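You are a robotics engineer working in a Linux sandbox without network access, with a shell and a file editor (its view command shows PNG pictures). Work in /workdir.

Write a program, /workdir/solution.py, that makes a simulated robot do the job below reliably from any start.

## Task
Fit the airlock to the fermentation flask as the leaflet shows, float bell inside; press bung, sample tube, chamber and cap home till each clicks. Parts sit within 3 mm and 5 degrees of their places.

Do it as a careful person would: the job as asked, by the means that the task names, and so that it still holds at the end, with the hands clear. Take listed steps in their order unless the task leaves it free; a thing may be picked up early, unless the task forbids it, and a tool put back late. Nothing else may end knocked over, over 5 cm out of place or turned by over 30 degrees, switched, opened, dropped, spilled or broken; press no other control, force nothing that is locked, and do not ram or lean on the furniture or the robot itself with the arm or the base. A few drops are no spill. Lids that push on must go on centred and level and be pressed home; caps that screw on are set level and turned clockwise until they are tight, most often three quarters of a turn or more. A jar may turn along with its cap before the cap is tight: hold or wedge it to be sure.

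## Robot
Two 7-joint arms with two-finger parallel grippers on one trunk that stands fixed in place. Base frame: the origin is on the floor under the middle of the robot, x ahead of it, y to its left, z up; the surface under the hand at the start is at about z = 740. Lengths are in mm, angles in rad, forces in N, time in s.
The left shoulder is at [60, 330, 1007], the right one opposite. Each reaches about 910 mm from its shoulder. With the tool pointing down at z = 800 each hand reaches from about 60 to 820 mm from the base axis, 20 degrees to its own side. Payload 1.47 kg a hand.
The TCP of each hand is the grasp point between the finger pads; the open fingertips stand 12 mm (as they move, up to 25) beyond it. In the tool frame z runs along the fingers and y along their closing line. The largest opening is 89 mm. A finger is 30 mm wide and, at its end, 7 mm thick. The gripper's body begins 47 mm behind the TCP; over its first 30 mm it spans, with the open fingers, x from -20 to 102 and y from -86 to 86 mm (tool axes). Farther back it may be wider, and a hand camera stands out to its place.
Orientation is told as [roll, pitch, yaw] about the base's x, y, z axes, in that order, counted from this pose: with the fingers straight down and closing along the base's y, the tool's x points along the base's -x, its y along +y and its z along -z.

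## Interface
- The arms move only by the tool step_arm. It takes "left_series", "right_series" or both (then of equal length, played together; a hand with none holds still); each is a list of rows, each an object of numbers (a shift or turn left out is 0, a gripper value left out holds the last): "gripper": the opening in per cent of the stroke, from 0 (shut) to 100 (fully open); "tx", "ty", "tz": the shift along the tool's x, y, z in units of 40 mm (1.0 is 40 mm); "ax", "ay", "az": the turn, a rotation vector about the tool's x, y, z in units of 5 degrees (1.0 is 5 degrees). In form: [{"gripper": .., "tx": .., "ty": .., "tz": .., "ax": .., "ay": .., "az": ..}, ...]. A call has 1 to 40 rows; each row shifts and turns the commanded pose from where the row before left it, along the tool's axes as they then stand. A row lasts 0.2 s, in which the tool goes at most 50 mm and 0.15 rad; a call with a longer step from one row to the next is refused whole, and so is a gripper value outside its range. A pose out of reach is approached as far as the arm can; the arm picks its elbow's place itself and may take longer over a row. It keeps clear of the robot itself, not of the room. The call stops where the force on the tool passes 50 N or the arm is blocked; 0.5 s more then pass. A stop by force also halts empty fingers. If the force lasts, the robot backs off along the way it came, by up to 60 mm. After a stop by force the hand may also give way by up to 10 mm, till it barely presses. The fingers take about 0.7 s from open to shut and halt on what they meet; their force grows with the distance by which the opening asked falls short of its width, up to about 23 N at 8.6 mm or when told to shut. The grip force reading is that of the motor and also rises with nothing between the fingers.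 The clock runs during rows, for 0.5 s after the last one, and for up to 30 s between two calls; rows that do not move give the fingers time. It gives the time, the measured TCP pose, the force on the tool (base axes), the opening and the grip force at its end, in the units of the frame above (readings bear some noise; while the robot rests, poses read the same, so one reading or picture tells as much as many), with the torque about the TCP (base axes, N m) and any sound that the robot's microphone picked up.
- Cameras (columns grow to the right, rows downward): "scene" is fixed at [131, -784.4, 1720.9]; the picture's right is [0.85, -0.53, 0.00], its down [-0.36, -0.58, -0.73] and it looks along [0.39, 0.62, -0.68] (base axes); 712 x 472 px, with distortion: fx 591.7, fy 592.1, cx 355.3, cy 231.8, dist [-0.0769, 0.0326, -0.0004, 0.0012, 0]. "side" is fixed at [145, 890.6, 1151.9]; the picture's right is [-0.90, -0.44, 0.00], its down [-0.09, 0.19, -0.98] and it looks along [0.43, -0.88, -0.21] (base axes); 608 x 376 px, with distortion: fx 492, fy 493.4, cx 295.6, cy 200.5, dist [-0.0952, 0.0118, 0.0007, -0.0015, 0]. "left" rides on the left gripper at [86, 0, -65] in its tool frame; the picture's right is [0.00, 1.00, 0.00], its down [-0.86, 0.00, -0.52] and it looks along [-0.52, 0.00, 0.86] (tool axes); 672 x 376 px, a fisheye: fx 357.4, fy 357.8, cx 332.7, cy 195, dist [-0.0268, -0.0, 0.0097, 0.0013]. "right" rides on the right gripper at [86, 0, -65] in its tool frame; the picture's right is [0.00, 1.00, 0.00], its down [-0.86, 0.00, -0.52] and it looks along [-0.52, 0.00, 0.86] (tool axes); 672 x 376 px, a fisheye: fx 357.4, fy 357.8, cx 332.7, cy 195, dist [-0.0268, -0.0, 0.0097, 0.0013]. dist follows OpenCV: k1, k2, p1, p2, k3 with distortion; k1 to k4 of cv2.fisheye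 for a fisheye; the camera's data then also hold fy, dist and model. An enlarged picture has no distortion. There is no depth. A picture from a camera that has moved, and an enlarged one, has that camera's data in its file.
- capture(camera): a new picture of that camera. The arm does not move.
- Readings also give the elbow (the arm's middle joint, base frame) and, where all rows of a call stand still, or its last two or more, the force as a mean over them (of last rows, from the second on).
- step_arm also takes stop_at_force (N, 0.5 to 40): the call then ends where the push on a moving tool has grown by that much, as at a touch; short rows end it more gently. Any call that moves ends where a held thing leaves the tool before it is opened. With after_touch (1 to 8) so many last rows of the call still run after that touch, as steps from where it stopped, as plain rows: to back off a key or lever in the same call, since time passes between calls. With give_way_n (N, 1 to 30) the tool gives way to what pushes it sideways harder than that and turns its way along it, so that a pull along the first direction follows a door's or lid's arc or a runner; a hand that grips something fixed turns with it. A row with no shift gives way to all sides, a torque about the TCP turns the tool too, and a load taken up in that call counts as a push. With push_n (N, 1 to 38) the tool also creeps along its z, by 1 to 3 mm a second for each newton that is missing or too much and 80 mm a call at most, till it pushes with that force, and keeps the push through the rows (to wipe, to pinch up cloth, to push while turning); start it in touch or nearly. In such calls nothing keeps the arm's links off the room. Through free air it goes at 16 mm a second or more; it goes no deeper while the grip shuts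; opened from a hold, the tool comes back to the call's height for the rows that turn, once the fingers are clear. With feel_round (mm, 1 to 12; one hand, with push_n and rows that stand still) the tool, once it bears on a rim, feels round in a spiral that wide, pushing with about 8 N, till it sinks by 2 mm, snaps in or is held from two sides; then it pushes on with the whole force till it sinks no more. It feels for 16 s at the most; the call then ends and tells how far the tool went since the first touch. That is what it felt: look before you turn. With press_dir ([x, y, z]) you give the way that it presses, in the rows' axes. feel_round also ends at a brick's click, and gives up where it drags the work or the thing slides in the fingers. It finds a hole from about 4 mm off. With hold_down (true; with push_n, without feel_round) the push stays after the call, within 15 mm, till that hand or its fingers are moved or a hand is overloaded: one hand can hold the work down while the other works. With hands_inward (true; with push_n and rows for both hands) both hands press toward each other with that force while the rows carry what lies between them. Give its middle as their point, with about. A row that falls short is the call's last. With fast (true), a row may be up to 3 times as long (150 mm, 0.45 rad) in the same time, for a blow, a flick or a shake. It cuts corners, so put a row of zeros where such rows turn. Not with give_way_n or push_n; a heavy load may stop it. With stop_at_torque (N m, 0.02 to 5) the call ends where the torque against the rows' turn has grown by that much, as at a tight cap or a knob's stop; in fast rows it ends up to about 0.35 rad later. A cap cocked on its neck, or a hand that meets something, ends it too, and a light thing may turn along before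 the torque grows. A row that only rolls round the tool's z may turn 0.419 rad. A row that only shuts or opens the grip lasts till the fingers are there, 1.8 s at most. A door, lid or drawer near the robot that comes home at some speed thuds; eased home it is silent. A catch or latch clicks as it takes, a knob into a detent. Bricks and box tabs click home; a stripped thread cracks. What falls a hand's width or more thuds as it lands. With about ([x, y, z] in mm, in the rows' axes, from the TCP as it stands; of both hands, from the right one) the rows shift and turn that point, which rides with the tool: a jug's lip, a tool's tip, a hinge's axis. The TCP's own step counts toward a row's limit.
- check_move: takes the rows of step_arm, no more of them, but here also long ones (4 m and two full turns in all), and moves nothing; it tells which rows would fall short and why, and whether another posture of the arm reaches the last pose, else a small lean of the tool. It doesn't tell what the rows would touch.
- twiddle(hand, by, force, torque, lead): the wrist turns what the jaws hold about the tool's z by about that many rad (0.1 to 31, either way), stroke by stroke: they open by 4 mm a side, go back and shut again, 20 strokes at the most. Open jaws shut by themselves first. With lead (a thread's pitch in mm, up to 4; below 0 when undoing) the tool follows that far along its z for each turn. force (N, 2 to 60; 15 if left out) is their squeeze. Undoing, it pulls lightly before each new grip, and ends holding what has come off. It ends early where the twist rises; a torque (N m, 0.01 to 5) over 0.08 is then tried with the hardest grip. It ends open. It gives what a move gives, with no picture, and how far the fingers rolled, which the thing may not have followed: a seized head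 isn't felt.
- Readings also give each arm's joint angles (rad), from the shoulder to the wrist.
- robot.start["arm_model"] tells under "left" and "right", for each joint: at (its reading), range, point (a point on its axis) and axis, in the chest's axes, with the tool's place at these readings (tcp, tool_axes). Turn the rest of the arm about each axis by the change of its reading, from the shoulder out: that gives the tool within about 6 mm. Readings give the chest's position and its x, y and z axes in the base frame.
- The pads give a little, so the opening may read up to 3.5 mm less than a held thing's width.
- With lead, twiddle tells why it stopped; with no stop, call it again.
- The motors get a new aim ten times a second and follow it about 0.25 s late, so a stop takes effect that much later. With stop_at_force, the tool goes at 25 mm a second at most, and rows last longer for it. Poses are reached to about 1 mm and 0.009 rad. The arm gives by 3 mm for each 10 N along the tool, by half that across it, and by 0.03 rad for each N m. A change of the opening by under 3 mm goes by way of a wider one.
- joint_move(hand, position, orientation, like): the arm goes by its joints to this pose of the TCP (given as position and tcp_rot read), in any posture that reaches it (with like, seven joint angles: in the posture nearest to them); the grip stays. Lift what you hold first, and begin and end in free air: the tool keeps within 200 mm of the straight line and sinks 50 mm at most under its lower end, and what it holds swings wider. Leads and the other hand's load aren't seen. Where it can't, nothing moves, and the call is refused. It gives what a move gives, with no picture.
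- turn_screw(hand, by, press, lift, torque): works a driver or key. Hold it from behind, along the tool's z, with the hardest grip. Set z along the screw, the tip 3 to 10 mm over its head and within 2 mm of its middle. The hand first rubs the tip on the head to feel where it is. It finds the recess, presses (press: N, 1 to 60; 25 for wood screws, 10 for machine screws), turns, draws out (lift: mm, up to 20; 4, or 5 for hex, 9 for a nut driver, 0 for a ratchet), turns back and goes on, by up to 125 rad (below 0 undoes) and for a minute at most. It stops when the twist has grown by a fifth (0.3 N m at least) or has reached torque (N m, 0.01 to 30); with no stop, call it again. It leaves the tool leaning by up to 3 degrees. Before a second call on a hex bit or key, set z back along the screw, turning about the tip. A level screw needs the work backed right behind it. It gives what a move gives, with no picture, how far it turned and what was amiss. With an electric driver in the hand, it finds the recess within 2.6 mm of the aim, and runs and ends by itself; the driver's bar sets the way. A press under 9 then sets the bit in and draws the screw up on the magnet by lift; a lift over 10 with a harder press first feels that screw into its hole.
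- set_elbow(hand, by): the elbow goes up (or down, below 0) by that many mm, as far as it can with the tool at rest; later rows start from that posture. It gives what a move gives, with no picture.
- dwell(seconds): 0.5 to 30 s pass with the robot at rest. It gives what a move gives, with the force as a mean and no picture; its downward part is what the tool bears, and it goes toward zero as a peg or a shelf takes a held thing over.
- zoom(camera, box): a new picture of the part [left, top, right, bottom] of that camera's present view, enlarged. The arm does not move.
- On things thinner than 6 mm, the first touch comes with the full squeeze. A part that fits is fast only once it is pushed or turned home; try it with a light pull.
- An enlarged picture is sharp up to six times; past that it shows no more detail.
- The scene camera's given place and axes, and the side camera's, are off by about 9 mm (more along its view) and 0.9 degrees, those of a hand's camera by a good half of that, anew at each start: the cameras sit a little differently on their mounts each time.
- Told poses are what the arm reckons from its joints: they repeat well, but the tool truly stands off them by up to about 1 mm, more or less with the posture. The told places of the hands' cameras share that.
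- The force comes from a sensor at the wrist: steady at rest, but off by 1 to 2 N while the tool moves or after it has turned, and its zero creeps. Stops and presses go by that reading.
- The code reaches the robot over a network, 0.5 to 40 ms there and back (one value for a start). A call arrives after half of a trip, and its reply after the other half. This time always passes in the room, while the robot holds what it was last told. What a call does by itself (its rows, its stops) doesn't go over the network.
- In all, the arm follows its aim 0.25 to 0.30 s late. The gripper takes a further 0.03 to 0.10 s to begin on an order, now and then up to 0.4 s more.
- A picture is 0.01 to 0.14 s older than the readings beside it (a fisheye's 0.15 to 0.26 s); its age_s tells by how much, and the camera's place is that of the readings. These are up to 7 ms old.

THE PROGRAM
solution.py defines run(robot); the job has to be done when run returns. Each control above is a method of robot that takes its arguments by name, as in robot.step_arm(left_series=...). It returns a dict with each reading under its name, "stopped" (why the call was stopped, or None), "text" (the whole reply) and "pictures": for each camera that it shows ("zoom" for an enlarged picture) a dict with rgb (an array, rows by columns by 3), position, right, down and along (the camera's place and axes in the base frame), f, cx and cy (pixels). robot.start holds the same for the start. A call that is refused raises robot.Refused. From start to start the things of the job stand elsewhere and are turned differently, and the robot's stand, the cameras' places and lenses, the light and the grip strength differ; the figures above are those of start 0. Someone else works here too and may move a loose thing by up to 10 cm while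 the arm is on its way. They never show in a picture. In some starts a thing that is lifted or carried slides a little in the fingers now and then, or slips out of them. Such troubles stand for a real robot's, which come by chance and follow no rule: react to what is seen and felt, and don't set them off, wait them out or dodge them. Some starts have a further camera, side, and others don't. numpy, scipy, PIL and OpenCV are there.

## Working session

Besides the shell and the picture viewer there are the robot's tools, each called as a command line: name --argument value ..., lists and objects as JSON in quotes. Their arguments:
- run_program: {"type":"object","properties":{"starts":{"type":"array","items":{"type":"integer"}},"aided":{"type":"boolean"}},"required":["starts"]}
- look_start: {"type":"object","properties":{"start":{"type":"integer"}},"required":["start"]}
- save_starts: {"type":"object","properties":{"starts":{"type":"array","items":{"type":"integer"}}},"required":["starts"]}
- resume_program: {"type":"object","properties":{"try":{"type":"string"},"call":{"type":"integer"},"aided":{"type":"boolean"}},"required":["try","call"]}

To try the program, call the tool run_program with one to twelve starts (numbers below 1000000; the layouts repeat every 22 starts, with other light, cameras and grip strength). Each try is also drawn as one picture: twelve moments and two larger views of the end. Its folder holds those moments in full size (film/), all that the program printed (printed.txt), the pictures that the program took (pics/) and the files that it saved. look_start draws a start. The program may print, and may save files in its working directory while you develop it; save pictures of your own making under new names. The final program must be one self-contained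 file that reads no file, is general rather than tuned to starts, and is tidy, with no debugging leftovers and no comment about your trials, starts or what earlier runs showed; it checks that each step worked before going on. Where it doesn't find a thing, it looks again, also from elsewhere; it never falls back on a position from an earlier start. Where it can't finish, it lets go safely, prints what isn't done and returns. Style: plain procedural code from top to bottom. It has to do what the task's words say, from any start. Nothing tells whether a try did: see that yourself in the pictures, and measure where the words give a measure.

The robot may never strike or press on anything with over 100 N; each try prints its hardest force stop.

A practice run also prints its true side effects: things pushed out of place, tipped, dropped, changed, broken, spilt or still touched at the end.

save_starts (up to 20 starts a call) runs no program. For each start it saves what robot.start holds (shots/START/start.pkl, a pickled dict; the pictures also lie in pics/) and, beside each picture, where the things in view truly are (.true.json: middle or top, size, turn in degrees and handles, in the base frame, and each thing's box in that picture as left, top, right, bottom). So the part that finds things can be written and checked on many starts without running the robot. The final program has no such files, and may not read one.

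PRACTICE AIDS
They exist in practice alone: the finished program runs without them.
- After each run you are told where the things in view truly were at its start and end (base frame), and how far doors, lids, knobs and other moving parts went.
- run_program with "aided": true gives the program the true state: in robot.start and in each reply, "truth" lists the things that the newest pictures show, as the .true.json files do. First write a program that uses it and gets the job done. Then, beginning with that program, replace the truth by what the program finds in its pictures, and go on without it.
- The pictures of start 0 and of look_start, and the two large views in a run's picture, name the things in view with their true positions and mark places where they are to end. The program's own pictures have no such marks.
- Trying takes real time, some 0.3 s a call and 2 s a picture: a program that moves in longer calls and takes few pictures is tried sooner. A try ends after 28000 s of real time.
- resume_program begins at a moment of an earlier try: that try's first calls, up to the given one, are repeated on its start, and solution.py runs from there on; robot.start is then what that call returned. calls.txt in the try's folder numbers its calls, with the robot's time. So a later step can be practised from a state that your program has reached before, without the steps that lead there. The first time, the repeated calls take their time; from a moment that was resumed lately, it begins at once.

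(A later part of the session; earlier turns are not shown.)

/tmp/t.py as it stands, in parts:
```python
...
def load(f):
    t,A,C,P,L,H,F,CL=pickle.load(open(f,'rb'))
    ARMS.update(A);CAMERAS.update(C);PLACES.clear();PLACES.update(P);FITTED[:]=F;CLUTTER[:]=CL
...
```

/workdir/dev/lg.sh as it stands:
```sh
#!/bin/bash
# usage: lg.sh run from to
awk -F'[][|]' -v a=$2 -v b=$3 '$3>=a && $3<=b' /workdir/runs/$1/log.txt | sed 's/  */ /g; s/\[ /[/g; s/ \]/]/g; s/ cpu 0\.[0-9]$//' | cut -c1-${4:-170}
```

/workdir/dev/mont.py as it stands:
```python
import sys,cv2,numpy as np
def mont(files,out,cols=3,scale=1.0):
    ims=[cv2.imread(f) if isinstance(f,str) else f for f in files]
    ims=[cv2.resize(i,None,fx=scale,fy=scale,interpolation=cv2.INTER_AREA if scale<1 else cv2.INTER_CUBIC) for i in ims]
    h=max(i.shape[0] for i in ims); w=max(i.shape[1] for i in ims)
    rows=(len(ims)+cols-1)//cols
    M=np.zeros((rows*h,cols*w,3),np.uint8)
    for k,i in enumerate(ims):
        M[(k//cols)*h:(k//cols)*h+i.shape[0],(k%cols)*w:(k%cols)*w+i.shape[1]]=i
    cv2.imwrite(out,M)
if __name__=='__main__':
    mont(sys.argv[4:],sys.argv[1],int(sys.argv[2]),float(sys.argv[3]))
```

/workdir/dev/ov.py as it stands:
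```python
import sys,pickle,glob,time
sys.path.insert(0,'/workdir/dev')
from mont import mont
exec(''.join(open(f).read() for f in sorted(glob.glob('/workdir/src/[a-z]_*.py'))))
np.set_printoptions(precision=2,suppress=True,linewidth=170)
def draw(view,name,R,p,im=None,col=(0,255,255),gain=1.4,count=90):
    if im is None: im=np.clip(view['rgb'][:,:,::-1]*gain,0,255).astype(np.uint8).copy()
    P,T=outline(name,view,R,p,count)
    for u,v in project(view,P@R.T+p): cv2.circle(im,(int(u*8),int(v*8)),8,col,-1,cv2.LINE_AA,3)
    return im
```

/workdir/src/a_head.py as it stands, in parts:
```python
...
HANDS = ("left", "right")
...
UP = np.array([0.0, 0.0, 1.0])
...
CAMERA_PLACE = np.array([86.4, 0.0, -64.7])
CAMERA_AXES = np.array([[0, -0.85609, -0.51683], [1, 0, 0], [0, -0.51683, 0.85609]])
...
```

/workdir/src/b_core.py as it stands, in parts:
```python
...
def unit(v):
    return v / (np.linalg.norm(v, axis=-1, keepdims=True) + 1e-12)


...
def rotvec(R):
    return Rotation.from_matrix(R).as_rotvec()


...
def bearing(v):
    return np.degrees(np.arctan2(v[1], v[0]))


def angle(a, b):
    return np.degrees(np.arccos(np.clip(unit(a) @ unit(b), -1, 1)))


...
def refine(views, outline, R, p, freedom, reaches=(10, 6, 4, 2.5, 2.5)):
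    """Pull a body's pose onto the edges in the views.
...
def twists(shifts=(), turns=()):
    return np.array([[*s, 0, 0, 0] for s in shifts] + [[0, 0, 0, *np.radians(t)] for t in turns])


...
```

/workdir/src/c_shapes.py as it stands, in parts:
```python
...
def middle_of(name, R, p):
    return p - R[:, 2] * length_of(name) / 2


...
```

View /workdir/start0/pics/000_scene.png

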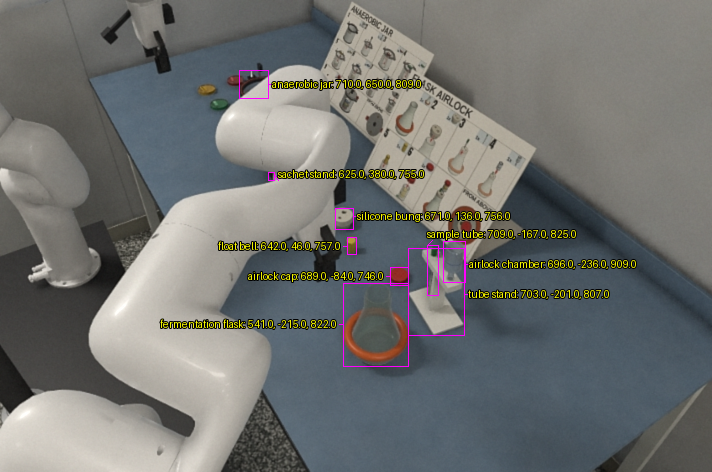

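```bash
cd /workdir && dev/lg.sh 021_start7 0 140 190 | grep -v "top \|tcp " | head -70; python3 - <<'E'
import json,glob
for s in (0,7):
    fs=sorted(glob.glob(f'/workdir/runs/021_start{s}/pics/*left.json'))
    j=json.load(open(fs[0])); print(s,fs[0],j)
    fs=sorted(glob.glob(f'/workdir/runs/021_start{s}/pics/*zoom.json'))
    j=json.load(open(fs[0])); print(s,fs[0],j)
E
```

```text
[12|5] calibrate_camera ['left'] ->
[12|7] fit1 flask 0.65 n230 [719.1 -76.3 905.] d[-0.3 -5.7 0.] tilt 0.0 err [-2.9 -0.3 0.5] tilt 0
[12|8] fit2 stand 0.84 n293 [664.6 -221.6 874.9] d[1.6 4.1 -0.1] tilt 0.0
[12|9] fit3 bung 0.95 n200 [720. 219.8 771.8] d[-0.9 -1.2 -0.2] tilt 0.1 err [-2. -0.2 -0.2] tilt 0
[12|10] fit4 tube 0.95 n588 [662.3 -186.7 896.8] d[0.1 -0.1 -0.] tilt 0.0 err [-3.7 0.3 -0.2] tilt 0
[12|11] fit5 bell 0.79 n311 [693.1 32.6 775.] d[-1. -0.4 -0.] tilt 0.0 err [-2.9 -0.4 0.5] tilt 0
[12|12] fit6 cap 0.93 n241 [477.3 46.8 753.] d[-0.4 -1.2 -0.] tilt 0.2 err [-2.7 0.8 0.5] tilt 0
[26|21] calibrate_camera ['right'] ->
[26|23] fit7 chamber 0.83 n525 [669.9 -256.9 960.8] d[2.9 -0.4 -0.1] tilt 0.1 err [-1.2 0.1 -0.2] tilt 0
[31|27] survey [] -> cpu 2.9
[31|27] plan_grasp ['bung'] -> left az 12 tilt 20 lean 20 reach 15 open 70 cpu 3.3
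[45|32] fit8 flask 0.77 n230 [718.7 -76.2 905.1] d[-0.4 0.1 0.1] tilt 0.0 err [-3.3 -0.2 0.6] tilt 0
[45|33] fit9 stand 0.85 n259 [663.8 -222. 874.6] d[-0.8 -0.4 -0.2] tilt 0.0
[49|36] fit10 bung 0.95 n197 [720.6 218.5 772.9] d[0.6 -1.3 0.8] tilt 0.2 err [-1.3 -1.4 0.9] tilt 0
[52|38] fit11 bung 0.89 n216 [721. 218.4 772.] d[0.5 -0.1 -0.] tilt 0.3 err [-1. -1.5 0.] tilt 0
[54|40] fit12 bung 0.88 n221 [720.9 217.9 773.3] d[-0.1 -0.5 1.2] tilt 0.2 err [-1.1 -2.1 1.3] tilt 0
[61|46] fit13 bung 0.84 n212 [721.7 217.7 824.4] d[0.2 0.4 1.1] tilt 0.5 err [-1.2 -1.3 1.4] tilt 0
[61|46] pick_up ['bung', 'left'] -> cpu 1.7
[68|48] FORCED DROP bung [496.6 316. 904.3] lean 46
[68|49] HEARD thud
[75|53] fit14 bung 0.90 n302 [629. 283.9 739.] d[4. -1.6 -33.] tilt 179.9 err [-4. 0.9 -1.] tilt 180
[75|54] fit15 bung 0.92 n302 [629. 284. 739.1] d[0.1 0.1 -0.4] tilt 179.9 err [-4. 0.9 -0.9] tilt 180
[75|54] plan_grasp ['bung'] -> left az 81 tilt 60 lean -120 reach 49 open 70 cpu 13.4
[93|57] fit16 flask 0.58 n230 [717.5 -71.3 905.1] d[-1.2 4.9 -0.] tilt 0.0 err [-4.5 4.7 0.6] tilt 0
[99|60] fit17 bung 0.83 n279 [631.7 283.8 741.1] d[2.8 -0.2 1.7] tilt 179.3 err [-1.3 0.6 1.1] tilt 180
[103|62] fit18 bung 0.88 n263 [631.2 284.3 740.1] d[-0.6 -0.3 0.4] tilt 179.4 err [-1.8 1.1 0.1] tilt 180
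[104|64] fit19 bung 0.92 n242 [631.8 283.9 740.9] d[0.5 -0.6 1.2] tilt 179.5 err [-1.2 0.7 0.9] tilt 180
[112|70] fit20 bung 0.90 n231 [631.4 285.5 790.6] d[-0.5 0. 1.1] tilt 179.4 err [-1.6 0.3 0.6] tilt 180
[112|70] pick_up ['bung', 'left'] -> cpu 1.8
[127|75] lay_down ['left'] ->
[132|78] fit21 bung 0.69 n299 [608. 195.7 767.4] d[-2. -0.6 1.4] tilt 89.0 err [-2.1 1.7 1.1] tilt 90
[132|79] fit22 bung 0.70 n299 [607.9 195.7 767.4] d[-0. 0. 1.1] tilt 89.0 err [-2.1 1.7 1.1] tilt 90
[132|79] plan_grasp ['bung'] -> left az 90 tilt 19 lean 70 reach 15 open 70 cpu 6.1
[142|82] fit23 flask 0.64 n230 [717.3 -73.7 905.1] d[-0.2 -2.3 -0.] tilt 0.0 err [-4.7 2.3 0.6] tilt 0
[142|83] fit24 stand 0.87 n259 [663.2 -219.5 874.6] d[-0.7 2.5 -0.] tilt 0.0
[149|86] fit25 bung 0.82 n257 [609.2 193. 766.] d[1.2 -2.7 -0.3] tilt 90.3 err [-0.9 -1. 0.] tilt 90
[152|88] fit26 bung 0.94 n227 [609.7 192.7 766.3] d[0.5 -0.4 0.3] tilt 90.4 err [-0.4 -1.3 0.4] tilt 90
[154|90] fit27 bung 0.91 n219 [608.5 192.1 766.3] d[-1.2 -0.1 0.3] tilt 90.3 err [-1.6 -1.9 0.4] tilt 90
[161|95] fit28 bung 0.90 n203 [608. 191.7 817.2] d[-0.8 0.8 -0.2] tilt 90.4 err [-1. -1.3 0.3] tilt 90
[161|95] pick_up ['bung', 'left'] -> cpu 2.0
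[170|99] fit29 bung 0.89 n205 [626.3 -126.5 972.7] d[0.1 -0.1 0.] tilt 0.1 err [-1.7 -2.5 2.7] tilt 0
[170|100] fit30 flask 0.69 n108 [722.8 -78.3 905.1] d[5.6 -4.6 0.] tilt 0.0 err [0.8 -2.3 0.6] tilt 0
[171|102] fit31 bung 0.89 n205 [631.8 -131.2 972.2] d[0. -0. 0.] tilt 0.2 err [-1.2 -2.3 2.2] tilt 0
[171|103] fit32 flask 0.71 n107 [723. -78.7 905.1] d[0.2 -0.4 0.] tilt 0.0 err [1. -2.7 0.6] tilt 0
[180|107] line_up ['left'] -> cpu 1.3
[182|108] STOP stopped in row 4 (left hand): the force on the tool changed by as much as was as [-0.2 0. 0.3] [0.8 -1. 0.6]
[182|108] TROUBLE in insert the bung met something on its way in
[195|112] fit33 bung 0.90 n205 [722.6 25.8 971.4] d[-0.1 0. -0.] tilt 0.3 err [-1.5 -3.2 -0.6] tilt 1
[195|113] fit34 flask 0.61 n104 [719.5 -77.3 905.1] d[-3.6 1.4 0.] tilt 0.0 err [-2.5 -1.3 0.6] tilt 0
[196|115] fit35 bung 0.88 n205 [720.1 28.1 973.] d[0. 0. 0.] tilt 0.3 err [-1.8 -2.9 -0.] tilt 1
[196|116] fit36 flask 0.60 n106 [719.3 -77.2 905.1] d[-0.2 0.1 -0.1] tilt 0.0 err [-2.7 -1.2 0.6] tilt 0
[204|119] line_up ['left'] -> cpu 1.1
[206|120] STOP stopped in row 4 (left hand): the force on the tool changed by as much as was as [0. 0. 0.5] [0.9 -0.9 0.6]
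[206|120] TROUBLE in insert the bung met something on its way in
[218|124] fit37 bung 0.38 n206 [612.3 -76.7 971.9] d[-2.1 0.1 -0.] tilt 4.4 err [-4.9 -1.7 10.] tilt 12
[218|124] fit38 bung 0.93 n164 [610.6 -76.7 963.1] d[-3.8 0.1 -8.9] tilt 10.7 err [-2.4 -1.7 1.4] tilt 12
[218|125] fit39 flask 0.82 n149 [721. -78.8 905.1] d[1.7 -1.6 0.] tilt 0.0 err [-1. -2.8 0.6] tilt 0
[220|127] fit40 bung 0.93 n164 [616.3 -79. 972.5] d[-0. 0. -0.1] tilt 0.6 err [-2.6 -2. 0.5] tilt 1
[220|128] fit41 flask 0.78 n174 [720.9 -78.6 905.2] d[-0.1 0.2 0.1] tilt 0.0 err [-1.1 -2.6 0.7] tilt 0
[228|131] line_up ['left'] -> cpu 1.9
[236|138] HEARD snap
0 /workdir/runs/021_start0/pics/000_left.json {'position': [317.8, 535.0, 1147.4], 'right': [0.0011, 1.0, 0.0016], 'down': [0.8555, -0.0018, 0.5177], 'along': [0.5177, 0.0008, -0.8555], 'f': 357.4, 'cx': 332.7, 'cy': 195.0, 'fy': 357.8, 'dist': [-0.0268, -0.0, 0.0097, 0.0013], 'model': 'fisheye', 'age_s': 0.207}
0 /workdir/runs/021_start0/pics/005_zoom.json {'position': [700.1, 198.5, 1199.6], 'right': [-0.0037, -1.0, -0.0015], 'down': [-1.0, 0.0037, 0.0031], 'along': [-0.0031, 0.0015, -1.0], 'f': 969.1, 'cx': 959.8, 'cy': -50.8, 'age_s': 0.194}
7 /workdir/runs/021_start7/pics/000_left.json {'position': [283.0, 127.8, 1150.3], 'right': [0.0034, 1.0, 0.0039], 'down': [0.8544, -0.0049, 0.5196], 'along': [0.5197, 0.0016, -0.8544], 'f': 357.4, 'cx': 332.7, 'cy': 195.0, 'fy': 357.8, 'dist': [-0.0268, -0.0, 0.0097, 0.0013], 'model': 'fisheye', 'age_s': 0.244}
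7 /workdir/runs/021_start7/pics/005_zoom.json {'position': [701.9, 201.5, 1199.1], 'right': [0.0019, -1.0, -0.0011], 'down': [-1.0, -0.0019, 0.0038], 'along': [-0.0038, 0.0011, -1.0], 'f': 969.1, 'cx': 959.8, 'cy': -50.8, 'age_s': 0.223}
```

```bash
cd /workdir && dev/lg.sh 021_start7 140 420 150 | grep -v "top \|tcp " | head -120; python3 - <<'E'
import json,glob,pickle
for f in sorted(glob.glob('/workdir/shots/*/start.pkl'))[:22]:
    s=pickle.load(open(f,'rb')); print(f.split('/')[-2],[(c,p['f'],p['cx'],p['cy']) for c,p in s['pictures'].items()])
E
```

```text
[239|141] fit42 bung 0.96 n170 [719.9 -78.7 922.2] d[-1. -0.2 1.] tilt 0.1 err [-2. -1.7 1.2] tilt 0
[239|141] insert ['left'] ->
[239|141] assemble ['bung'] -> cpu 36.8
[239|141] plan_grasp ['tube'] -> right az -46 tilt 20 lean 20 reach 19 open 30 cpu 2.0
[254|145] fit43 flask 0.96 n122 [721.5 -76.7 905.1] d[0.6 1.9 -0.1] tilt 0.0 err [-0.5 0.3 0.6] tilt 0
[254|146] fit44 stand 1.00 n117 [667.2 -222. 874.6] d[4.1 -2.5 0.] tilt 0.0 err [-0.8 0. 0.1] tilt 0
[258|149] fit45 tube 0.88 n237 [665.1 -186.6 896.9] d[2.8 0.1 0.1] tilt 0.1 err [-0.9 0.3 -0.1] tilt 0
[262|151] fit46 tube 0.70 n258 [666.1 -186.9 897.] d[0.9 -0.3 0.1] tilt 0.2 err [-0.1 -0.2 0.] tilt 0
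[263|153] fit47 tube 0.60 n268 [665.5 -186.8 897.5] d[-0.6 0.2 0.5] tilt 0.3 err [-0.8 -0.1 0.5] tilt 0
[274|159] fit48 tube 0.86 n358 [666.5 -186.8 1044.8] d[0.2 -0.3 0.4] tilt 0.4 err [0.1 0.6 0.8] tilt 0
[274|159] pick_up ['tube', 'right'] -> cpu 1.1
[279|161] FORCED DROP tube [504.2 -291. 950.2] lean 28
[280|162] HEARD thud
[286|166] fit49 tube 0.14 n423 [671.6 -176.3 896.6] d[6.9 10.8 0.] tilt 0.1 err [119.7 128.5 79.6] tilt 88
[286|167] fit50 tube 0.77 n905 [619.2 -328. 747.] d[-2.2 -3.7 0.2] tilt 89.0 err [-1.7 -2.1 0.7] tilt 88
[286|168] fit51 tube 0.73 n905 [619.1 -327.8 746.7] d[-0.1 0.2 0.1] tilt 87.8 err [-1.8 -2.2 -1.1] tilt 88
[286|168] plan_grasp ['tube'] -> right az -17 tilt 12 lean 100 reach 25 open 30 cpu 3.0
[292|171] fit52 flask 0.94 n146 [721.6 -76. 905.2] d[0.1 0.7 0.] tilt 0.0 err [-0.4 1. 0.7] tilt 0
[292|172] fit53 stand 0.85 n252 [667.6 -220.8 874.7] d[0.4 1.2 0.1] tilt 0.0 err [-0.4 1.2 0.2] tilt 0
[296|175] fit54 tube 0.94 n688 [620.4 -324.9 746.9] d[1.8 2.8 -1.7] tilt 88.5 err [-0.7 0.2 0.1] tilt 88
[299|177] fit55 tube 0.99 n420 [621.6 -325.2 746.9] d[1.2 -0.3 0.1] tilt 88.9 err [0.5 0. 0.5] tilt 88
[301|179] fit56 tube 0.88 n319 [621. -326.3 746.4] d[-0.4 -1.2 -0.2] tilt 88.7 err [-0.1 -1.1 -0.3] tilt 88
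[308|185] fit57 tube 0.89 n215 [620.3 -326.4 798.1] d[-1. 0. 0.8] tilt 88.3 err [-0.6 0.3 0.] tilt 88
[308|185] pick_up ['tube', 'right'] -> cpu 1.0
[322|190] lay_down ['right'] -> cpu 1.0
[326|193] fit58 tube 0.74 n866 [482.9 -78.5 746.7] d[6.4 20. -0.] tilt 88.5 err [4.5 0.9 -0.2] tilt 89
[326|194] fit59 tube 0.74 n875 [479.1 -79.3 746.8] d[-3.9 -0.7 -0.] tilt 89.4 err [0.5 0.2 1.1] tilt 89
[326|194] plan_grasp ['tube'] -> right az 75 tilt 29 lean 60 reach 35 open 30 cpu 3.5
[333|197] fit60 stand 0.92 n221 [667.9 -222.2 874.8] d[0.3 -1.3 0.1] tilt 0.0 err [-0.1 -0.2 0.3] tilt 0
[340|200] fit61 tube 0.88 n476 [479.1 -79.4 747.4] d[0.1 -0.1 1.] tilt 88.4 err [0.1 0.2 0.5] tilt 89
[343|202] fit62 tube 0.85 n391 [479. -79.1 746.4] d[-0. 1. -0.6] tilt 88.5 err [-0.1 0.5 -0.5] tilt 89
[344|204] fit63 tube 0.69 n334 [479.5 -79.5 747.2] d[0.3 -1.2 0.4] tilt 88.5 err [0.4 0.1 0.3] tilt 89
[353|212] fit64 tube 0.75 n318 [479.8 -79.9 797.] d[0.6 1.1 0.4] tilt 88.9 err [-0.3 0. 0.7] tilt 89
[353|212] pick_up ['tube', 'right'] -> cpu 1.3
[362|216] fit65 tube 0.77 n310 [772. -140.5 1100.6] d[0. 0. -0.1] tilt 0.7 err [-0.7 -0. 0.6] tilt 1
[362|217] fit66 bung 0.91 n184 [721.3 -76.8 920.7] d[-0.3 -0.9 -0.5] tilt 0.2 err [-0.7 0.1 -0.3] tilt 0
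[363|219] fit67 tube 0.74 n311 [772.1 -142.7 1099.3] d[-0. -0. 0.1] tilt 0.3 err [-0.2 -0.7 0.3] tilt 0
[363|220] fit68 bung 0.88 n202 [721.6 -76.7 920.3] d[0.3 0.1 -0.4] tilt 0.5 err [-0.4 0.1 -0.7] tilt 0
[370|222] line_up ['right'] -> cpu 1.7
[378|226] fit69 tube 0.75 n238 [719.5 -89.2 942.5] d[0.3 -0.1 0.1] tilt 0.3 err [-0.6 -0.5 -1.5] tilt 0
[378|226] insert ['right'] ->
[384|229] fit70 tube 0.68 n261 [718.1 -89.6 942.7] d[-1.5 -0.5 0.2] tilt 0.2 err [-2. -0.4 -1.3] tilt 0
[389|232] HEARD snap
[392|235] fit71 tube 0.89 n261 [719.6 -89. 944.5] d[0.3 -0. 2.1] tilt 0.1 err [-0.4 0.2 1.5] tilt 0
[392|235] press_home ['tube'] ->
[392|235] assemble ['tube'] -> cpu 17.9
[392|235] plan_grasp ['chamber'] -> right az -1 tilt 20 lean 20 reach 44 open 53 cpu 4.5
[401|238] fit72 flask 0.84 n140 [721. -76.8 905.] d[-0.7 -0.9 -0.1] tilt 0.0 err [-1. 0.2 0.5] tilt 0
[401|239] fit73 stand 1.00 n97 [666.8 -222.1 874.7] d[-1.1 0.1 -0.] tilt 0.0 err [-1.2 -0.1 0.2] tilt 0
[405|242] fit74 chamber 0.92 n509 [670. -256.8 960.8] d[0.1 0.1 0.1] tilt 0.1 err [-1.1 0.3 -0.2] tilt 0
[408|244] fit75 chamber 0.90 n530 [670.2 -257.2 961.1] d[0.2 -0.5 0.3] tilt 0.1 err [-0.7 -0.1 0.1] tilt 0
[410|246] fit76 chamber 0.85 n478 [670. -256.9 961.1] d[-0.2 0.4 -0.1] tilt 0.1 err [-0.9 0.2 0.1] tilt 0
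[418|254] fit77 chamber 0.82 n454 [669.7 -256.2 1003.5] d[-0.1 1.3 -0.1] tilt 0.4 err [-0.3 0.4 -0.5] tilt 1
[418|254] pick_up ['chamber', 'right'] -> cpu 1.6
[422|255] HEARD thud
[422|255] STOP stopped in row 12 (right hand): the held thing left the tool; the commanded pose [-0.2 -0.3 -0.5] [0.3 0.1 0.]
[426|259] fit78 chamber 0.10 n563 [669.4 -197.6 960.7] d[5.1 -10.4 -0.] tilt 0.1 err [190.4 86.5 150.7] tilt 90
[426|260] fit79 chamber 0.20 n590 [271. 201.2 770.1] d[-9.4 -10.6 -0.5] tilt 76.1 err [-221. 534. -0.3] tilt 90
[432|263] fit80 chamber 0.11 n631 [671.8 -197.4 960.7] d[7.5 -10.2 -0.] tilt 0.1 err [192.7 86.6 150.7] tilt 90
[432|264] fit81 chamber 0.05 n612 [672.7 -257.2 960.7] d[3.4 -0.2 -0.1] tilt 0.3 err [193.9 26.9 150.7] tilt 90
[432|265] fit82 chamber 0.17 n694 [817.5 -102.2 770.6] d[-10.7 -73.5 13.1] tilt 74.5 err [343.8 231.6 -1.3] tilt 90
[432|266] fit83 chamber 0.17 n784 [1112.8 -623.4 772.1] d[-16.7 -6.6 1.5] tilt 74.3 err [654.3 -293.7 0.1] tilt 90
[432|267] fit84 chamber 0.26 n654 [463.1 -285.8 740.] d[6.6 -7.8 -0.] tilt 180.0 err [-16. -1.8 34.] tilt 90
[441|270] fit85 chamber 0.12 n629 [656.7 -183.1 960.7] d[-7.6 4. -0.] tilt 0.5 err [177.3 101.1 150.7] tilt 90
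[441|271] fit86 chamber 0.05 n594 [658.1 -263.5 960.7] d[-11.1 -6.5 -0.] tilt 0.2 err [179.3 20.5 150.7] tilt 90
[441|272] fit87 chamber 0.12 n716 [826.9 -126.9 770.7] d[-4. -86.2 13.2] tilt 74.8 err [342.5 207. -1.] tilt 90
[441|273] fit88 chamber 0.24 n655 [467.5 -285.4 740.] d[8.7 -7. -0.] tilt 179.9 err [-11.5 -1.5 34.] tilt 90
[441|274] fit89 chamber 0.17 n782 [1114.2 -625.1 770.3] d[-23.8 11.4 -0.3] tilt 75.8 err [657.6 -295.9 -0.4] tilt 90
[448|277] fit90 chamber 0.11 n641 [663.1 -187.3 960.8] d[-1.2 -0.1 0.] tilt 0.2 err [184.2 96.9 150.8] tilt 90
[448|278] fit91 chamber 0.04 n662 [670.2 -256.4 960.7] d[0.9 0.6 0.] tilt 0.1 err [191.3 27.6 150.7] tilt 90
[448|279] fit92 chamber 0.10 n516 [819.9 -57.2 770.9] d[2.7 -6.9 0.3] tilt 74.1 err [345.1 176.9 -1.3] tilt 90 cpu 1.0
[448|280] fit93 chamber 0.14 n702 [724. -139.1 770.7] d[-19.6 9.6 0.1] tilt 75.7 err [235.5 95.5 -0.1] tilt 90 cpu 1.9
[448|281] fit94 chamber 0.35 n621 [583.9 466.7 770.4] d[3.5 -3.9 -0.2] tilt 76.5 err [89.3 798.8 0.3] tilt 90
[448|282] fit95 chamber 0.37 n622 [583.7 467.5 769.4] d[-0.1 -0.4 0.1] tilt 77.0 err [89. 799.7 -0.2] tilt 90
[455|285] fit96 chamber 0.11 n534 [656.5 -186.3 960.7] d[-7.8 0.9 -0.] tilt 0.2 err [177.3 97.6 150.7] tilt 90
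[455|286] fit97 chamber 0.06 n530 [677.5 -258.2 960.7] d[8.2 -1.3 -0.] tilt 0.2 err [198.5 25.9 150.7] tilt 90
[455|287] fit98 chamber 0.10 n671 [1126.5 -517.1 757.6] d[3.3 13.9 -13.] tilt 90.6 err [682.2 -271.9 0.2] tilt 90
[455|288] fit99 chamber 0.06 n728 [315.1 187.7 757.5] d[-3.3 -13. -0.] tilt 89.6 err [-132.9 513.4 -0.9] tilt 90
[455|289] fit100 chamber 0.25 n708 [587.3 454.3 757.1] d[-6.5 8.9 -13.6] tilt 90.7 err [119.8 687.6 -0.3] tilt 90
[466|294] fit101 chamber 0.04 n687 [794.5 383.6 770.7] d[-9.7 10.3 0.1] tilt 74.4 err [339.9 711.4 -1.3] tilt 90
[466|295] fit102 chamber 0.10 n647 [716.4 59.6 770.6] d[-27.4 -1.1 -0.1] tilt 74.5 err [246. 294.3 -1.4] tilt 90 cpu 1.2
[466|296] fit103 chamber 0.25 n792 [287.1 -56.2 757.5] d[2.8 5.2 0.] tilt 89.9 err [-212.1 275.7 -0.6] tilt 90
[472|299] fit104 chamber 0.29 n626 [559.6 412.4 770.5] d[4.2 3.4 -0.1] tilt 75.2 err [105. 740.3 -0.8] tilt 90
[472|300] fit105 chamber 0.73 n777 [428. -267.3 756.7] d[-5. -6.2 -13.9] tilt 90.2 err [-0.9 2.8 -1.1] tilt 90
[472|301] fit106 chamber 0.73 n777 [428. -267.2 756.7] d[-0. -0.4 -0.8] tilt 90.2 err [-0.9 2.9 -1.1] tilt 90
[472|301] plan_grasp ['chamber'] -> left az 165 tilt 40 lean 50 reach 40 open 53 cpu 8.0
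[486|304] fit107 stand 0.79 n238 [665.4 -220.2 874.5] d[-1.4 1.9 -0.2] tilt 0.0 err [-2.6 1.8 -0.] tilt 0
[495|307] fit108 chamber 0.82 n548 [428.6 -268.2 754.8] d[0.5 -1.5 -2.7] tilt 90.0 err [-0.4 1.8 -3.2] tilt 90
[498|309] fit109 chamber 0.31 n512 [423.2 -267.3 757.3] d[-0.5 -0.5 -0.2] tilt 89.9 err [-5.9 2.3 -0.8] tilt 90
[498|310] fit110 chamber 0.56 n512 [425.4 -268.1 756.] d[1.7 -1.3 -1.5] tilt 89.5 err [-3.6 1.9 -2.4] tilt 90
[500|312] fit111 chamber 0.33 n460 [417.3 -268.8 757.6] d[-2. -2.2 -0.3] tilt 89.7 err [-11.6 1.4 -0.7] tilt 90
[500|313] fit112 chamber 0.42 n460 [433.1 -270.7 757.5] d[13.8 -4.1 -0.4] tilt 90.1 err [4.4 0.1 -0.5] tilt 90
[500|313] TROUBLE in pick_up the chamber is not where it was
[512|317] fit113 chamber 0.67 n780 [428.1 -267.6 755.6] d[-3.3 0. -15.1] tilt 90.2 err [-0.8 2.4 -2.3] tilt 90
[512|318] fit114 chamber 0.64 n780 [428.1 -267.6 755.7] d[0.1 -0.1 -1.8] tilt 90.2 err [-0.8 2.4 -2.2] tilt 90
[512|319] fit115 chamber 0.13 n656 [278.5 -178.8 757.4] d[-0.8 6.5 -0.1] tilt 90.0 err [-213.3 54.8 -0.6] tilt 90
[512|320] fit116 chamber 0.16 n576 [280.1 252.2 770.6] d[-28.1 -5.6 -0.1] tilt 74.8 err [-204. 586.1 -1.1] tilt 90 cpu 1.0
[512|320] plan_grasp ['chamber'] -> left az 164 tilt 40 lean 50 reach 40 open 53 cpu 8.1
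[526|323] fit117 stand 0.88 n238 [666.5 -219.8 874.2] d[1.1 0.4 -0.3] tilt 0.0 err [-1.5 2.2 -0.3] tilt 0
[535|326] fit118 chamber 0.81 n550 [428.3 -268.7 754.2] d[0.3 -1.1 -3.3] tilt 90.0 err [-0.6 1.1 -3.8] tilt 90
[538|328] fit119 chamber 0.89 n512 [427.6 -270. 754.3] d[-0.8 -1.3 0.1] tilt 90.1 err [-1.4 -0.2 -3.7] tilt 90
[540|330] fit120 chamber 0.95 n460 [428.6 -268.8 753.9] d[1. 1.2 -0.4] tilt 90.0 err [-0.3 1.1 -4.1] tilt 90
[544|334] fit121 chamber 0.94 n432 [427.4 -268.6 804.1] d[-0.9 -0.2 0.2] tilt 90.1 err [-1.6 0.3 -3.8] tilt 90
[544|334] pick_up ['chamber', 'left'] -> cpu 1.2
[554|337] fit122 chamber 0.96 n416 [747. 19.5 1060.1] d[-0.5 0.7 -0.1] tilt 0.6 err [-1.9 -0.1 -5.9] tilt 1
[554|338] fit123 bung 0.39 n184 [719.1 -73.8 920.9] d[-1.8 3.1 -0.1] tilt 0.5 err [-2.8 3.1 -0.1] tilt 0
[554|339] fit124 bung 0.43 n185 [719.4 -74. 921.] d[-1.6 2.8 -0.] tilt 0.5 err [-2.6 2.9 -0.] tilt 0
[554|339] TROUBLE in line_up the bung is not where it was
[562|344] fit125 flask 0.47 n109 [718.7 -74.1 905.] d[-12.2 -2. -0.] tilt 0.0 err [-3.3 2.9 0.5] tilt 0
[567|347] fit126 chamber 0.95 n416 [743.9 22.4 1060.] d[-0. 0. -0.1] tilt 0.1 err [-2.1 -0.7 -6.] tilt 1
[567|348] fit127 bung 0.44 n190 [719.4 -74. 920.9] d[0.6 0. -0.] tilt 0.5 err [-2.6 2.9 -0.1] tilt 0
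[567|349] fit128 bung 0.45 n192 [719.3 -74. 921.] d[0.6 0. 0.] tilt 0.4 err [-2.7 2.9 -0.] tilt 0
[570|351] fit129 chamber 0.93 n416 [740.6 3.5 1060.9] d[0. 0. -0.] tilt 0.2 err [-1.4 -0.7 -6.1] tilt 1
[570|352] fit130 bung 0.35 n120 [720.4 -72.5 920.9] d[1.1 1.6 -0.1] tilt 0.5 err [-1.5 4.4 -0.1] tilt 0
[570|353] fit131 bung 0.40 n135 [718.7 -73. 920.9] d[-0.6 1. -0.] tilt 0.4 err [-3.2 3.9 -0.1] tilt 0
[570|353] TROUBLE in line_up the bung is not where it was
[577|358] fit132 flask 0.37 n136 [726.8 -74.3 905.] d[-4.3 -1.7 0.] tilt 0.0 err [4.8 2.7 0.5] tilt 0
[591|364] fit133 flask 0.73 n157 [721.6 -77.2 905.] d[-0.5 -1.3 0.] tilt 0.0 err [-0.4 -0.2 0.5] tilt 0
[605|369] fit134 chamber 0.84 n403 [652.6 -150.6 1058.6] d[-2.9 0.1 -1.3] tilt 2.8 err [-1.8 0.6 -3.3] tilt 3
[605|370] fit135 bung 0.51 n193 [720. -76.1 920.9] d[-1.7 1.1 -0.1] tilt 0.2 err [-2. 0.8 -0.1] tilt 0
0 [('scene', 591.7, 355.3, 231.8), ('right', 357.4, 332.7, 195.0), ('left', 357.4, 332.7, 195.0), ('side', 492.0, 295.6, 200.5)]
1 [('scene', 591.7, 355.3, 231.8), ('right', 357.4, 332.7, 195.0), ('left', 357.4, 332.7, 195.0), ('side', 492.0, 295.6, 200.5)]
10 [('scene', 591.7, 355.3, 231.8), ('right', 357.4, 332.7, 195.0), ('left', 357.4, 332.7, 195.0), ('side', 492.0, 295.6, 200.5)]
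11 [('scene', 453.6, 355.3, 231.8), ('right', 357.4, 332.7, 195.0), ('left', 357.4, 332.7, 195.0), ('side', 492.0, 295.6, 200.5)]
12 [('scene', 591.7, 355.3, 231.8), ('right', 357.4, 332.7, 195.0), ('left', 357.4, 332.7, 195.0), ('side', 479.8, 295.6, 200.5)]
13 [('scene', 460.8, 355.3, 231.8), ('right', 357.4, 332.7, 195.0), ('left', 357.4, 332.7, 195.0), ('side', 492.0, 295.6, 200.5)]
14 [('scene', 591.7, 355.3, 231.8), ('right', 357.4, 332.7, 195.0), ('left', 357.4, 332.7, 195.0), ('side', 492.0, 295.6, 200.5)]
15 [('scene', 591.7, 355.3, 231.8), ('right', 357.4, 332.7, 195.0), ('left', 357.4, 332.7, 195.0), ('side', 492.0, 295.6, 200.5)]
16 [('scene', 473.3, 355.3, 231.8), ('right', 357.4, 332.7, 195.0), ('left', 357.4, 332.7, 195.0), ('side', 492.0, 295.6, 200.5)]
17 [('scene', 591.7, 355.3, 231.8), ('right', 357.4, 332.7, 195.0), ('left', 357.4, 332.7, 195.0), ('side', 492.0, 295.6, 200.5)]
18 [('scene', 418.9, 355.3, 231.8), ('right', 357.4, 332.7, 195.0), ('left', 357.4, 332.7, 195.0), ('side', 468.8, 295.6, 200.5)]
19 [('scene', 579.2, 355.3, 231.8), ('right', 357.4, 332.7, 195.0), ('left', 357.4, 332.7, 195.0), ('side', 423.0, 295.6, 200.5)]
2 [('scene', 591.7, 355.3, 231.8), ('right', 357.4, 332.7, 195.0), ('left', 357.4, 332.7, 195.0), ('side', 492.0, 295.6, 200.5)]
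20 [('scene', 487.5, 355.3, 231.8), ('right', 357.4, 332.7, 195.0), ('left', 357.4, 332.7, 195.0), ('side', 492.0, 295.6, 200.5)]
21 [('scene', 591.7, 355.3, 231.8), ('right', 357.4, 332.7, 195.0), ('left', 357.4, 332.7, 195.0), ('side', 492.0, 295.6, 200.5)]
22 [('scene', 591.7, 355.3, 231.8), ('right', 357.4, 332.7, 195.0), ('left', 357.4, 332.7, 195.0), ('side', 492.0, 295.6, 200.5)]
23 [('scene', 591.7, 355.3, 231.8), ('right', 357.4, 332.7, 195.0), ('left', 357.4, 332.7, 195.0), ('side', 456.4, 295.6, 200.5)]
24 [('scene', 591.7, 355.3, 231.8), ('right', 357.4, 332.7, 195.0), ('left', 357.4, 332.7, 195.0), ('side', 469.9, 295.6, 200.5)]
25 [('scene', 454.8, 355.3, 231.8), ('right', 357.4, 332.7, 195.0), ('left', 357.4, 332.7, 195.0), ('side', 492.0, 295.6, 200.5)]
26 [('scene', 591.7, 355.3, 231.8), ('right', 357.4, 332.7, 195.0), ('left', 357.4, 332.7, 195.0), ('side', 482.0, 295.6, 200.5)]
27 [('scene', 488.4, 355.3, 231.8), ('right', 357.4, 332.7, 195.0), ('left', 357.4, 332.7, 195.0), ('side', 492.0, 295.6, 200.5)]
28 [('scene', 591.7, 355.3, 231.8), ('right', 357.4, 332.7, 195.0), ('left', 357.4, 332.7, 195.0), ('side', 448.9, 295.6, 200.5)]
```

```bash
cd /workdir && cat > dev/t.py <<'E'
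exec(open('/workdir/dev/ov.py').read())
d=sys.argv[1]; hand=sys.argv[2]
cams=pickle.load(open(sorted(glob.glob(d+'/state*.pkl'))[-1],'rb'))[2]
for h in HANDS: print(h,cams[h]['eye']-CAMERA_PLACE,np.degrees(rotvec(cams[h]['axes']@CAMERA_AXES.T)))
for f in sorted(glob.glob(d+'/f*.pkl')):
    v,name,g,ab,held,(R,p,share),t=pickle.load(open(f,'rb'))
    tool,tcp=v['tool']
    if t is None or name in('stand','tube') or np.linalg.norm((v['eye']-tcp)@tool-cams[hand]['eye'])>.01: continue
    c=np.array(t['centre'])+(0 if name!='flask' else 0.5*UP)
    if np.linalg.norm(middle_of(name,R,p)-c)>12: continue
    v['rgb']=cv2.imdecode(v['rgb'],1)
    best=None
    ray=unit(p-v['eye'])
    for dd in(0,-4,4,8):
        r=refine([v],partial(outline,name),R,p+dd*ray,twists(10*np.eye(3),[5*R[:,2],.2*R[:,0],.2*R[:,1]]),(8,6,4,2.5,2.5,2.5))
        if best is None or r[2]>best[2]: best=r
    R2,p2,s2=best
    e=middle_of(name,R2,p2)-c
    print(f[-8:-4],f'{name:8s} {share:.2f}->{s2:.2f} dist {np.linalg.norm(p2-v["eye"]):4.0f} tilt {angle(tool[:,2],-UP):3.0f} az {bearing(np.cross(UP,tool[:,1])):4.0f} tcp',tcp.round(),'world',e.round(1),'cam',(e@v['axes']).round(1))
E
python3 dev/t.py runs/021_start7 left
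```

```text
left [-5.62 -2.04 -3.34] [-0.45  0.26  0.01]
right [-1.68 -2.23  8.81] [-0.02 -0.55  0.46]
f001 flask    0.65->0.76 dist  406 tilt  31 az    0 tcp [ 661.  201. 1099.] world [-2.9  0.1  0.3] cam [-0.1  2.9 -0.3]
f003 bung     0.95->0.95 dist  429 tilt  31 az    0 tcp [ 661.  201. 1099.] world [-2.  -0.2 -0.4] cam [0.2 2.  0.4]
f005 bell     0.79->0.78 dist  457 tilt  31 az    0 tcp [ 661.  201. 1099.] world [-2.9 -0.3  0.8] cam [ 0.3  2.9 -0.8]
f006 cap      0.93->0.89 dist  522 tilt  31 az    0 tcp [ 661.  201. 1099.] world [-3.3  0.4 -0.7] cam [-0.4  3.3  0.7]
f008 flask    0.77->0.81 dist  400 tilt  31 az    0 tcp [ 679.  221. 1071.] world [-3.4  0.2  0.6] cam [-0.2  3.4 -0.6]
f010 bung     0.95->0.96 dist  179 tilt  20 az   12 tcp [696. 215. 858.] world [-1.3 -1.4  0.9] cam [ 1.1  1.7 -0.6]
f011 bung     0.89->0.90 dist  134 tilt  20 az   12 tcp [715. 217. 806.] world [-1.  -1.5  0. ] cam [1.3 1.3 0.2]
f012 bung     0.88->0.88 dist  116 tilt  20 az   12 tcp [723. 218. 784.] world [-1.1 -2.1  1.3] cam [ 1.8  1.7 -1. ]
f013 bung     0.84->0.84 dist  115 tilt  20 az   12 tcp [723. 218. 835.] world [-1.2 -1.3  1.4] cam [ 1.   1.7 -1.1]
f014 bung     0.90->0.89 dist  455 tilt  31 az   -0 tcp [ 456.  317. 1071.] world [-3.7  0.8 -1.7] cam [-0.8  3.7  1.7]
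f015 bung     0.92->0.91 dist  455 tilt  31 az   -0 tcp [ 456.  317. 1071.] world [-3.7  0.9 -1.8] cam [-0.8  3.7  1.8]
f016 flask    0.58->0.75 dist  459 tilt  31 az   -0 tcp [ 588.  283. 1070.] world [-3.8  1.6 -2.9] cam [-1.6  3.8  2.8]
f017 bung     0.83->0.82 dist  195 tilt  60 az   81 tcp [617. 206. 806.] world [-1.3  0.6  1.2] cam [-1.4 -0.9 -0.9]
f018 bung     0.88->0.88 dist  151 tilt  60 az   81 tcp [627. 253. 779.] world [-1.8  1.1  0.1] cam [-1.9 -0.8  0.3]
f019 bung     0.92->0.92 dist  133 tilt  61 az   81 tcp [630. 274. 767.] world [-1.2  0.7  0.9] cam [-1.3 -0.9 -0.5]
f020 bung     0.90->0.89 dist  133 tilt  60 az   82 tcp [630. 275. 816.] world [-1.7  0.3  0.6] cam [-1.7 -0.4 -0.5]
f021 bung     0.69->0.70 dist  403 tilt  31 az   -0 tcp [ 569.  195. 1070.] world [-2.1  1.7  1.4] cam [-1.7  2.1 -1.4]
f022 bung     0.70->0.69 dist  403 tilt  31 az   -0 tcp [ 569.  195. 1070.] world [-2.1  1.7  1.3] cam [-1.7  2.1 -1.3]
f023 flask    0.64->0.79 dist  387 tilt  31 az   -0 tcp [ 567.  180. 1070.] world [-4.2  1.1 -1.1] cam [-1.1  4.2  1.1]
f025 bung     0.82->0.80 dist  185 tilt  19 az   90 tcp [608. 229. 855.] world [-0.9 -0.9  0.1] cam [-0.9  0.7  0.7]
f026 bung     0.94->0.92 dist  136 tilt  20 az   90 tcp [609. 209. 802.] world [-0.4 -1.3  0.4] cam [-0.4  1.2  0.8]
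f027 bung     0.91->0.90 dist  117 tilt  21 az   89 tcp [609. 199. 779.] world [-1.6 -1.9  0.4] cam [-1.5  1.5  1.3]
f028 bung     0.90->0.89 dist  116 tilt  20 az   90 tcp [608. 198. 830.] world [-1.  -1.3  0.3] cam [-1.   1.1  0.8]
f029 bung     0.89->0.89 dist  116 tilt  70 az   30 tcp [ 615. -133.  979.] world [-1.7 -2.5  2.7] cam [ 1.3  0.4 -3.8]
f030 flask    0.69->0.76 dist  229 tilt  70 az   30 tcp [ 615. -133.  979.] world [-1.5 -3.6  3.7] cam [ 2.4 -0.  -4.8]
f031 bung     0.89->0.90 dist  116 tilt  70 az   30 tcp [ 621. -138.  978.] world [-1.2 -2.3  2.2] cam [ 1.4  0.3 -3.1]
f032 flask    0.71->0.79 dist  228 tilt  70 az   30 tcp [ 621. -138.  978.] world [-1.2 -3.8  3.5] cam [ 2.7  0.  -4.5]
f033 bung     0.90->0.88 dist  116 tilt  71 az  -90 tcp [723.  39. 978.] world [-1.5 -3.2 -0.6] cam [ 1.5 -2.2  2.5]
f034 flask    0.61->0.65 dist  232 tilt  71 az  -90 tcp [723.  39. 978.] world [-2.7 -3.2 -1.6] cam [ 2.6 -1.4  3.3]
f035 bung     0.88->0.87 dist  116 tilt  70 az  -90 tcp [720.  41. 979.] world [-1.8 -2.9 -0. ] cam [ 1.8 -2.2  1.9]
f036 flask    0.60->0.67 dist  234 tilt  70 az  -90 tcp [720.  41. 979.] world [-2.7 -2.8 -1.4] cam [ 2.7 -1.3  2.9]
f037 bung     0.38->0.36 dist  116 tilt  70 az   -0 tcp [602. -77. 978.] world [-4.9 -1.7 10. ] cam [  1.7  -2.5 -10.8]
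f038 bung     0.93->0.92 dist  123 tilt  70 az   -0 tcp [602. -77. 978.] world [-2.4 -1.7  1.4] cam [ 1.7  1.  -2.6]
f039 flask    0.82->0.73 dist  231 tilt  70 az   -0 tcp [602. -77. 978.] world [-2.2 -2.9  1.6] cam [ 2.9  0.7 -2.6]
f040 bung     0.93->0.92 dist  123 tilt  60 az    0 tcp [610. -79. 989.] world [-2.6 -2.   0.5] cam [ 2.   2.  -1.7]
f041 flask    0.78->0.85 dist  226 tilt  60 az    0 tcp [610. -79. 989.] world [-1.9 -2.6  1.6] cam [ 2.6  0.9 -2.3]
f042 bung     0.96->0.97 dist  162 tilt  59 az   -0 tcp [715. -78. 979.] world [-2.1 -1.7  1.3] cam [ 1.7  1.2 -2.1]
f105 chamber  0.73->0.72 dist  494 tilt  31 az    0 tcp [ 399.    0. 1070.] world [-0.8  2.6 -1.5] cam [-2.6  0.8  1.4]
f106 chamber  0.73->0.72 dist  494 tilt  31 az    0 tcp [ 399.    0. 1070.] world [-0.8  2.7 -1.4] cam [-2.7  0.9  1.3]
f108 chamber  0.82->0.83 dist  164 tilt  40 az  164 tcp [ 391. -255.  832.] world [-0.3  1.7 -3.2] cam [ 1.6 -3.3  0.4]
f109 chamber  0.31->0.84 dist  119 tilt  40 az  164 tcp [ 421. -267.  790.] world [-0.7  0.8 -3.2] cam [ 0.5 -3.3  0.2]
f110 chamber  0.56->0.86 dist  119 tilt  40 az  164 tcp [ 421. -267.  790.] world [-0.9  1.1 -3.6] cam [ 0.8 -3.8  0. ]
f111 chamber  0.33->0.33 dist   92 tilt  40 az  164 tcp [ 432. -270.  770.] world [-11.6   1.3  -0.7] cam [ -1.8  -4.6 -10.6]
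f112 chamber  0.42->0.43 dist  109 tilt  40 az  164 tcp [ 432. -270.  770.] world [ 5.2 -0.4 -0.6] cam [1.  1.2 5. ]
f113 chamber  0.67->0.67 dist  414 tilt  31 az   -0 tcp [ 379. -266. 1070.] world [-0.8  2.4 -2.5] cam [-2.4  0.8  2.5]
f114 chamber  0.64->0.65 dist  414 tilt  31 az   -0 tcp [ 379. -266. 1070.] world [-0.8  2.4 -2.4] cam [-2.4  0.8  2.3]
f118 chamber  0.81->0.81 dist  164 tilt  40 az  164 tcp [ 391. -257.  832.] world [-0.5  1.1 -3.9] cam [ 0.9 -3.9  0.5]
f119 chamber  0.89->0.87 dist  113 tilt  40 az  164 tcp [ 426. -268.  787.] world [-1.4 -0.2 -3.7] cam [-0.6 -3.9 -0. ]
f120 chamber  0.95->0.95 dist   94 tilt  40 az  164 tcp [ 440. -273.  767.] world [-0.3  1.1 -4.1] cam [ 0.9 -4.   0.7]
f121 chamber  0.94->0.93 dist   93 tilt  40 az  164 tcp [ 441. -272.  817.] world [-1.6  0.3 -3.7] cam [-0.2 -4.1 -0.3]
f122 chamber  0.96->0.94 dist   93 tilt  50 az  -60 tcp [ 741.   30. 1046.] world [-1.9 -0.  -5.9] cam [1.6 2.8 5.3]
f123 bung     0.39->0.67 dist  263 tilt  50 az  -60 tcp [ 741.   30. 1046.] world [-3.5  0.8 -7.8] cam [2.7 4.8 6.6]
f124 bung     0.43->0.70 dist  263 tilt  50 az  -60 tcp [ 741.   30. 1046.] world [-3.4  0.5 -7.9] cam [2.6 4.6 6.8]
f125 flask    0.47->0.95 dist  271 tilt  31 az   -0 tcp [ 680.  -77. 1069.] world [-2.   3.  -6.5] cam [-3.   2.1  6.4]
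f126 chamber  0.95->0.94 dist   93 tilt  50 az  -60 tcp [ 738.   33. 1046.] world [-2.1 -0.7 -6. ] cam [2.1 2.4 5.5]
f127 bung     0.44->0.70 dist  264 tilt  50 az  -60 tcp [ 738.   33. 1046.] world [-3.4  0.3 -8. ] cam [2.7 4.4 7. ]
f128 bung     0.45->0.74 dist  264 tilt  50 az  -60 tcp [ 738.   33. 1046.] world [-3.5  0.2 -8.5] cam [2.9 4.5 7.4]
f129 chamber  0.93->0.92 dist   93 tilt  50 az  -60 tcp [ 735.   14. 1047.] world [-1.4 -0.7 -6.1] cam [1.5 2.  5.8]
f130 bung     0.35->0.62 dist  255 tilt  50 az  -60 tcp [ 735.   14. 1047.] world [-3.   1.3 -6.2] cam [2.  4.5 5. ]
f131 bung     0.40->0.58 dist  256 tilt  50 az  -60 tcp [ 735.   14. 1047.] world [-3.1  1.  -6.6] cam [2.2 4.4 5.5]
f132 flask    0.37->0.37 dist  257 tilt  32 az    0 tcp [ 679.  -74. 1070.] world [3.7 2.4 8.7] cam [-2.3 -3.8 -8.7]
f134 chamber  0.84->0.91 dist   94 tilt  49 az    0 tcp [ 643. -151. 1046.] world [-1.7  0.6 -3.2] cam [-0.5  2.6  2.6]
f135 bung     0.51->0.80 dist  258 tilt  49 az    0 tcp [ 643. -151. 1046.] world [-1.3  1.9 -3.8] cam [-1.9  2.4  3.2]
f136 chamber  0.81->0.88 dist   94 tilt  46 az    0 tcp [ 648. -131. 1048.] world [-1.9  0.4 -3.5] cam [-0.5  2.7  2.9]
f137 bung     0.61->0.96 dist  250 tilt  46 az    0 tcp [ 648. -131. 1048.] world [-1.5  1.7 -3.4] cam [-1.7  2.4  2.9]
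f138 chamber  0.66->0.79 dist  142 tilt  46 az    0 tcp [ 712.  -66. 1040.] world [-1.9  0.4 -3.6] cam [-0.5  2.8  3. ]
```

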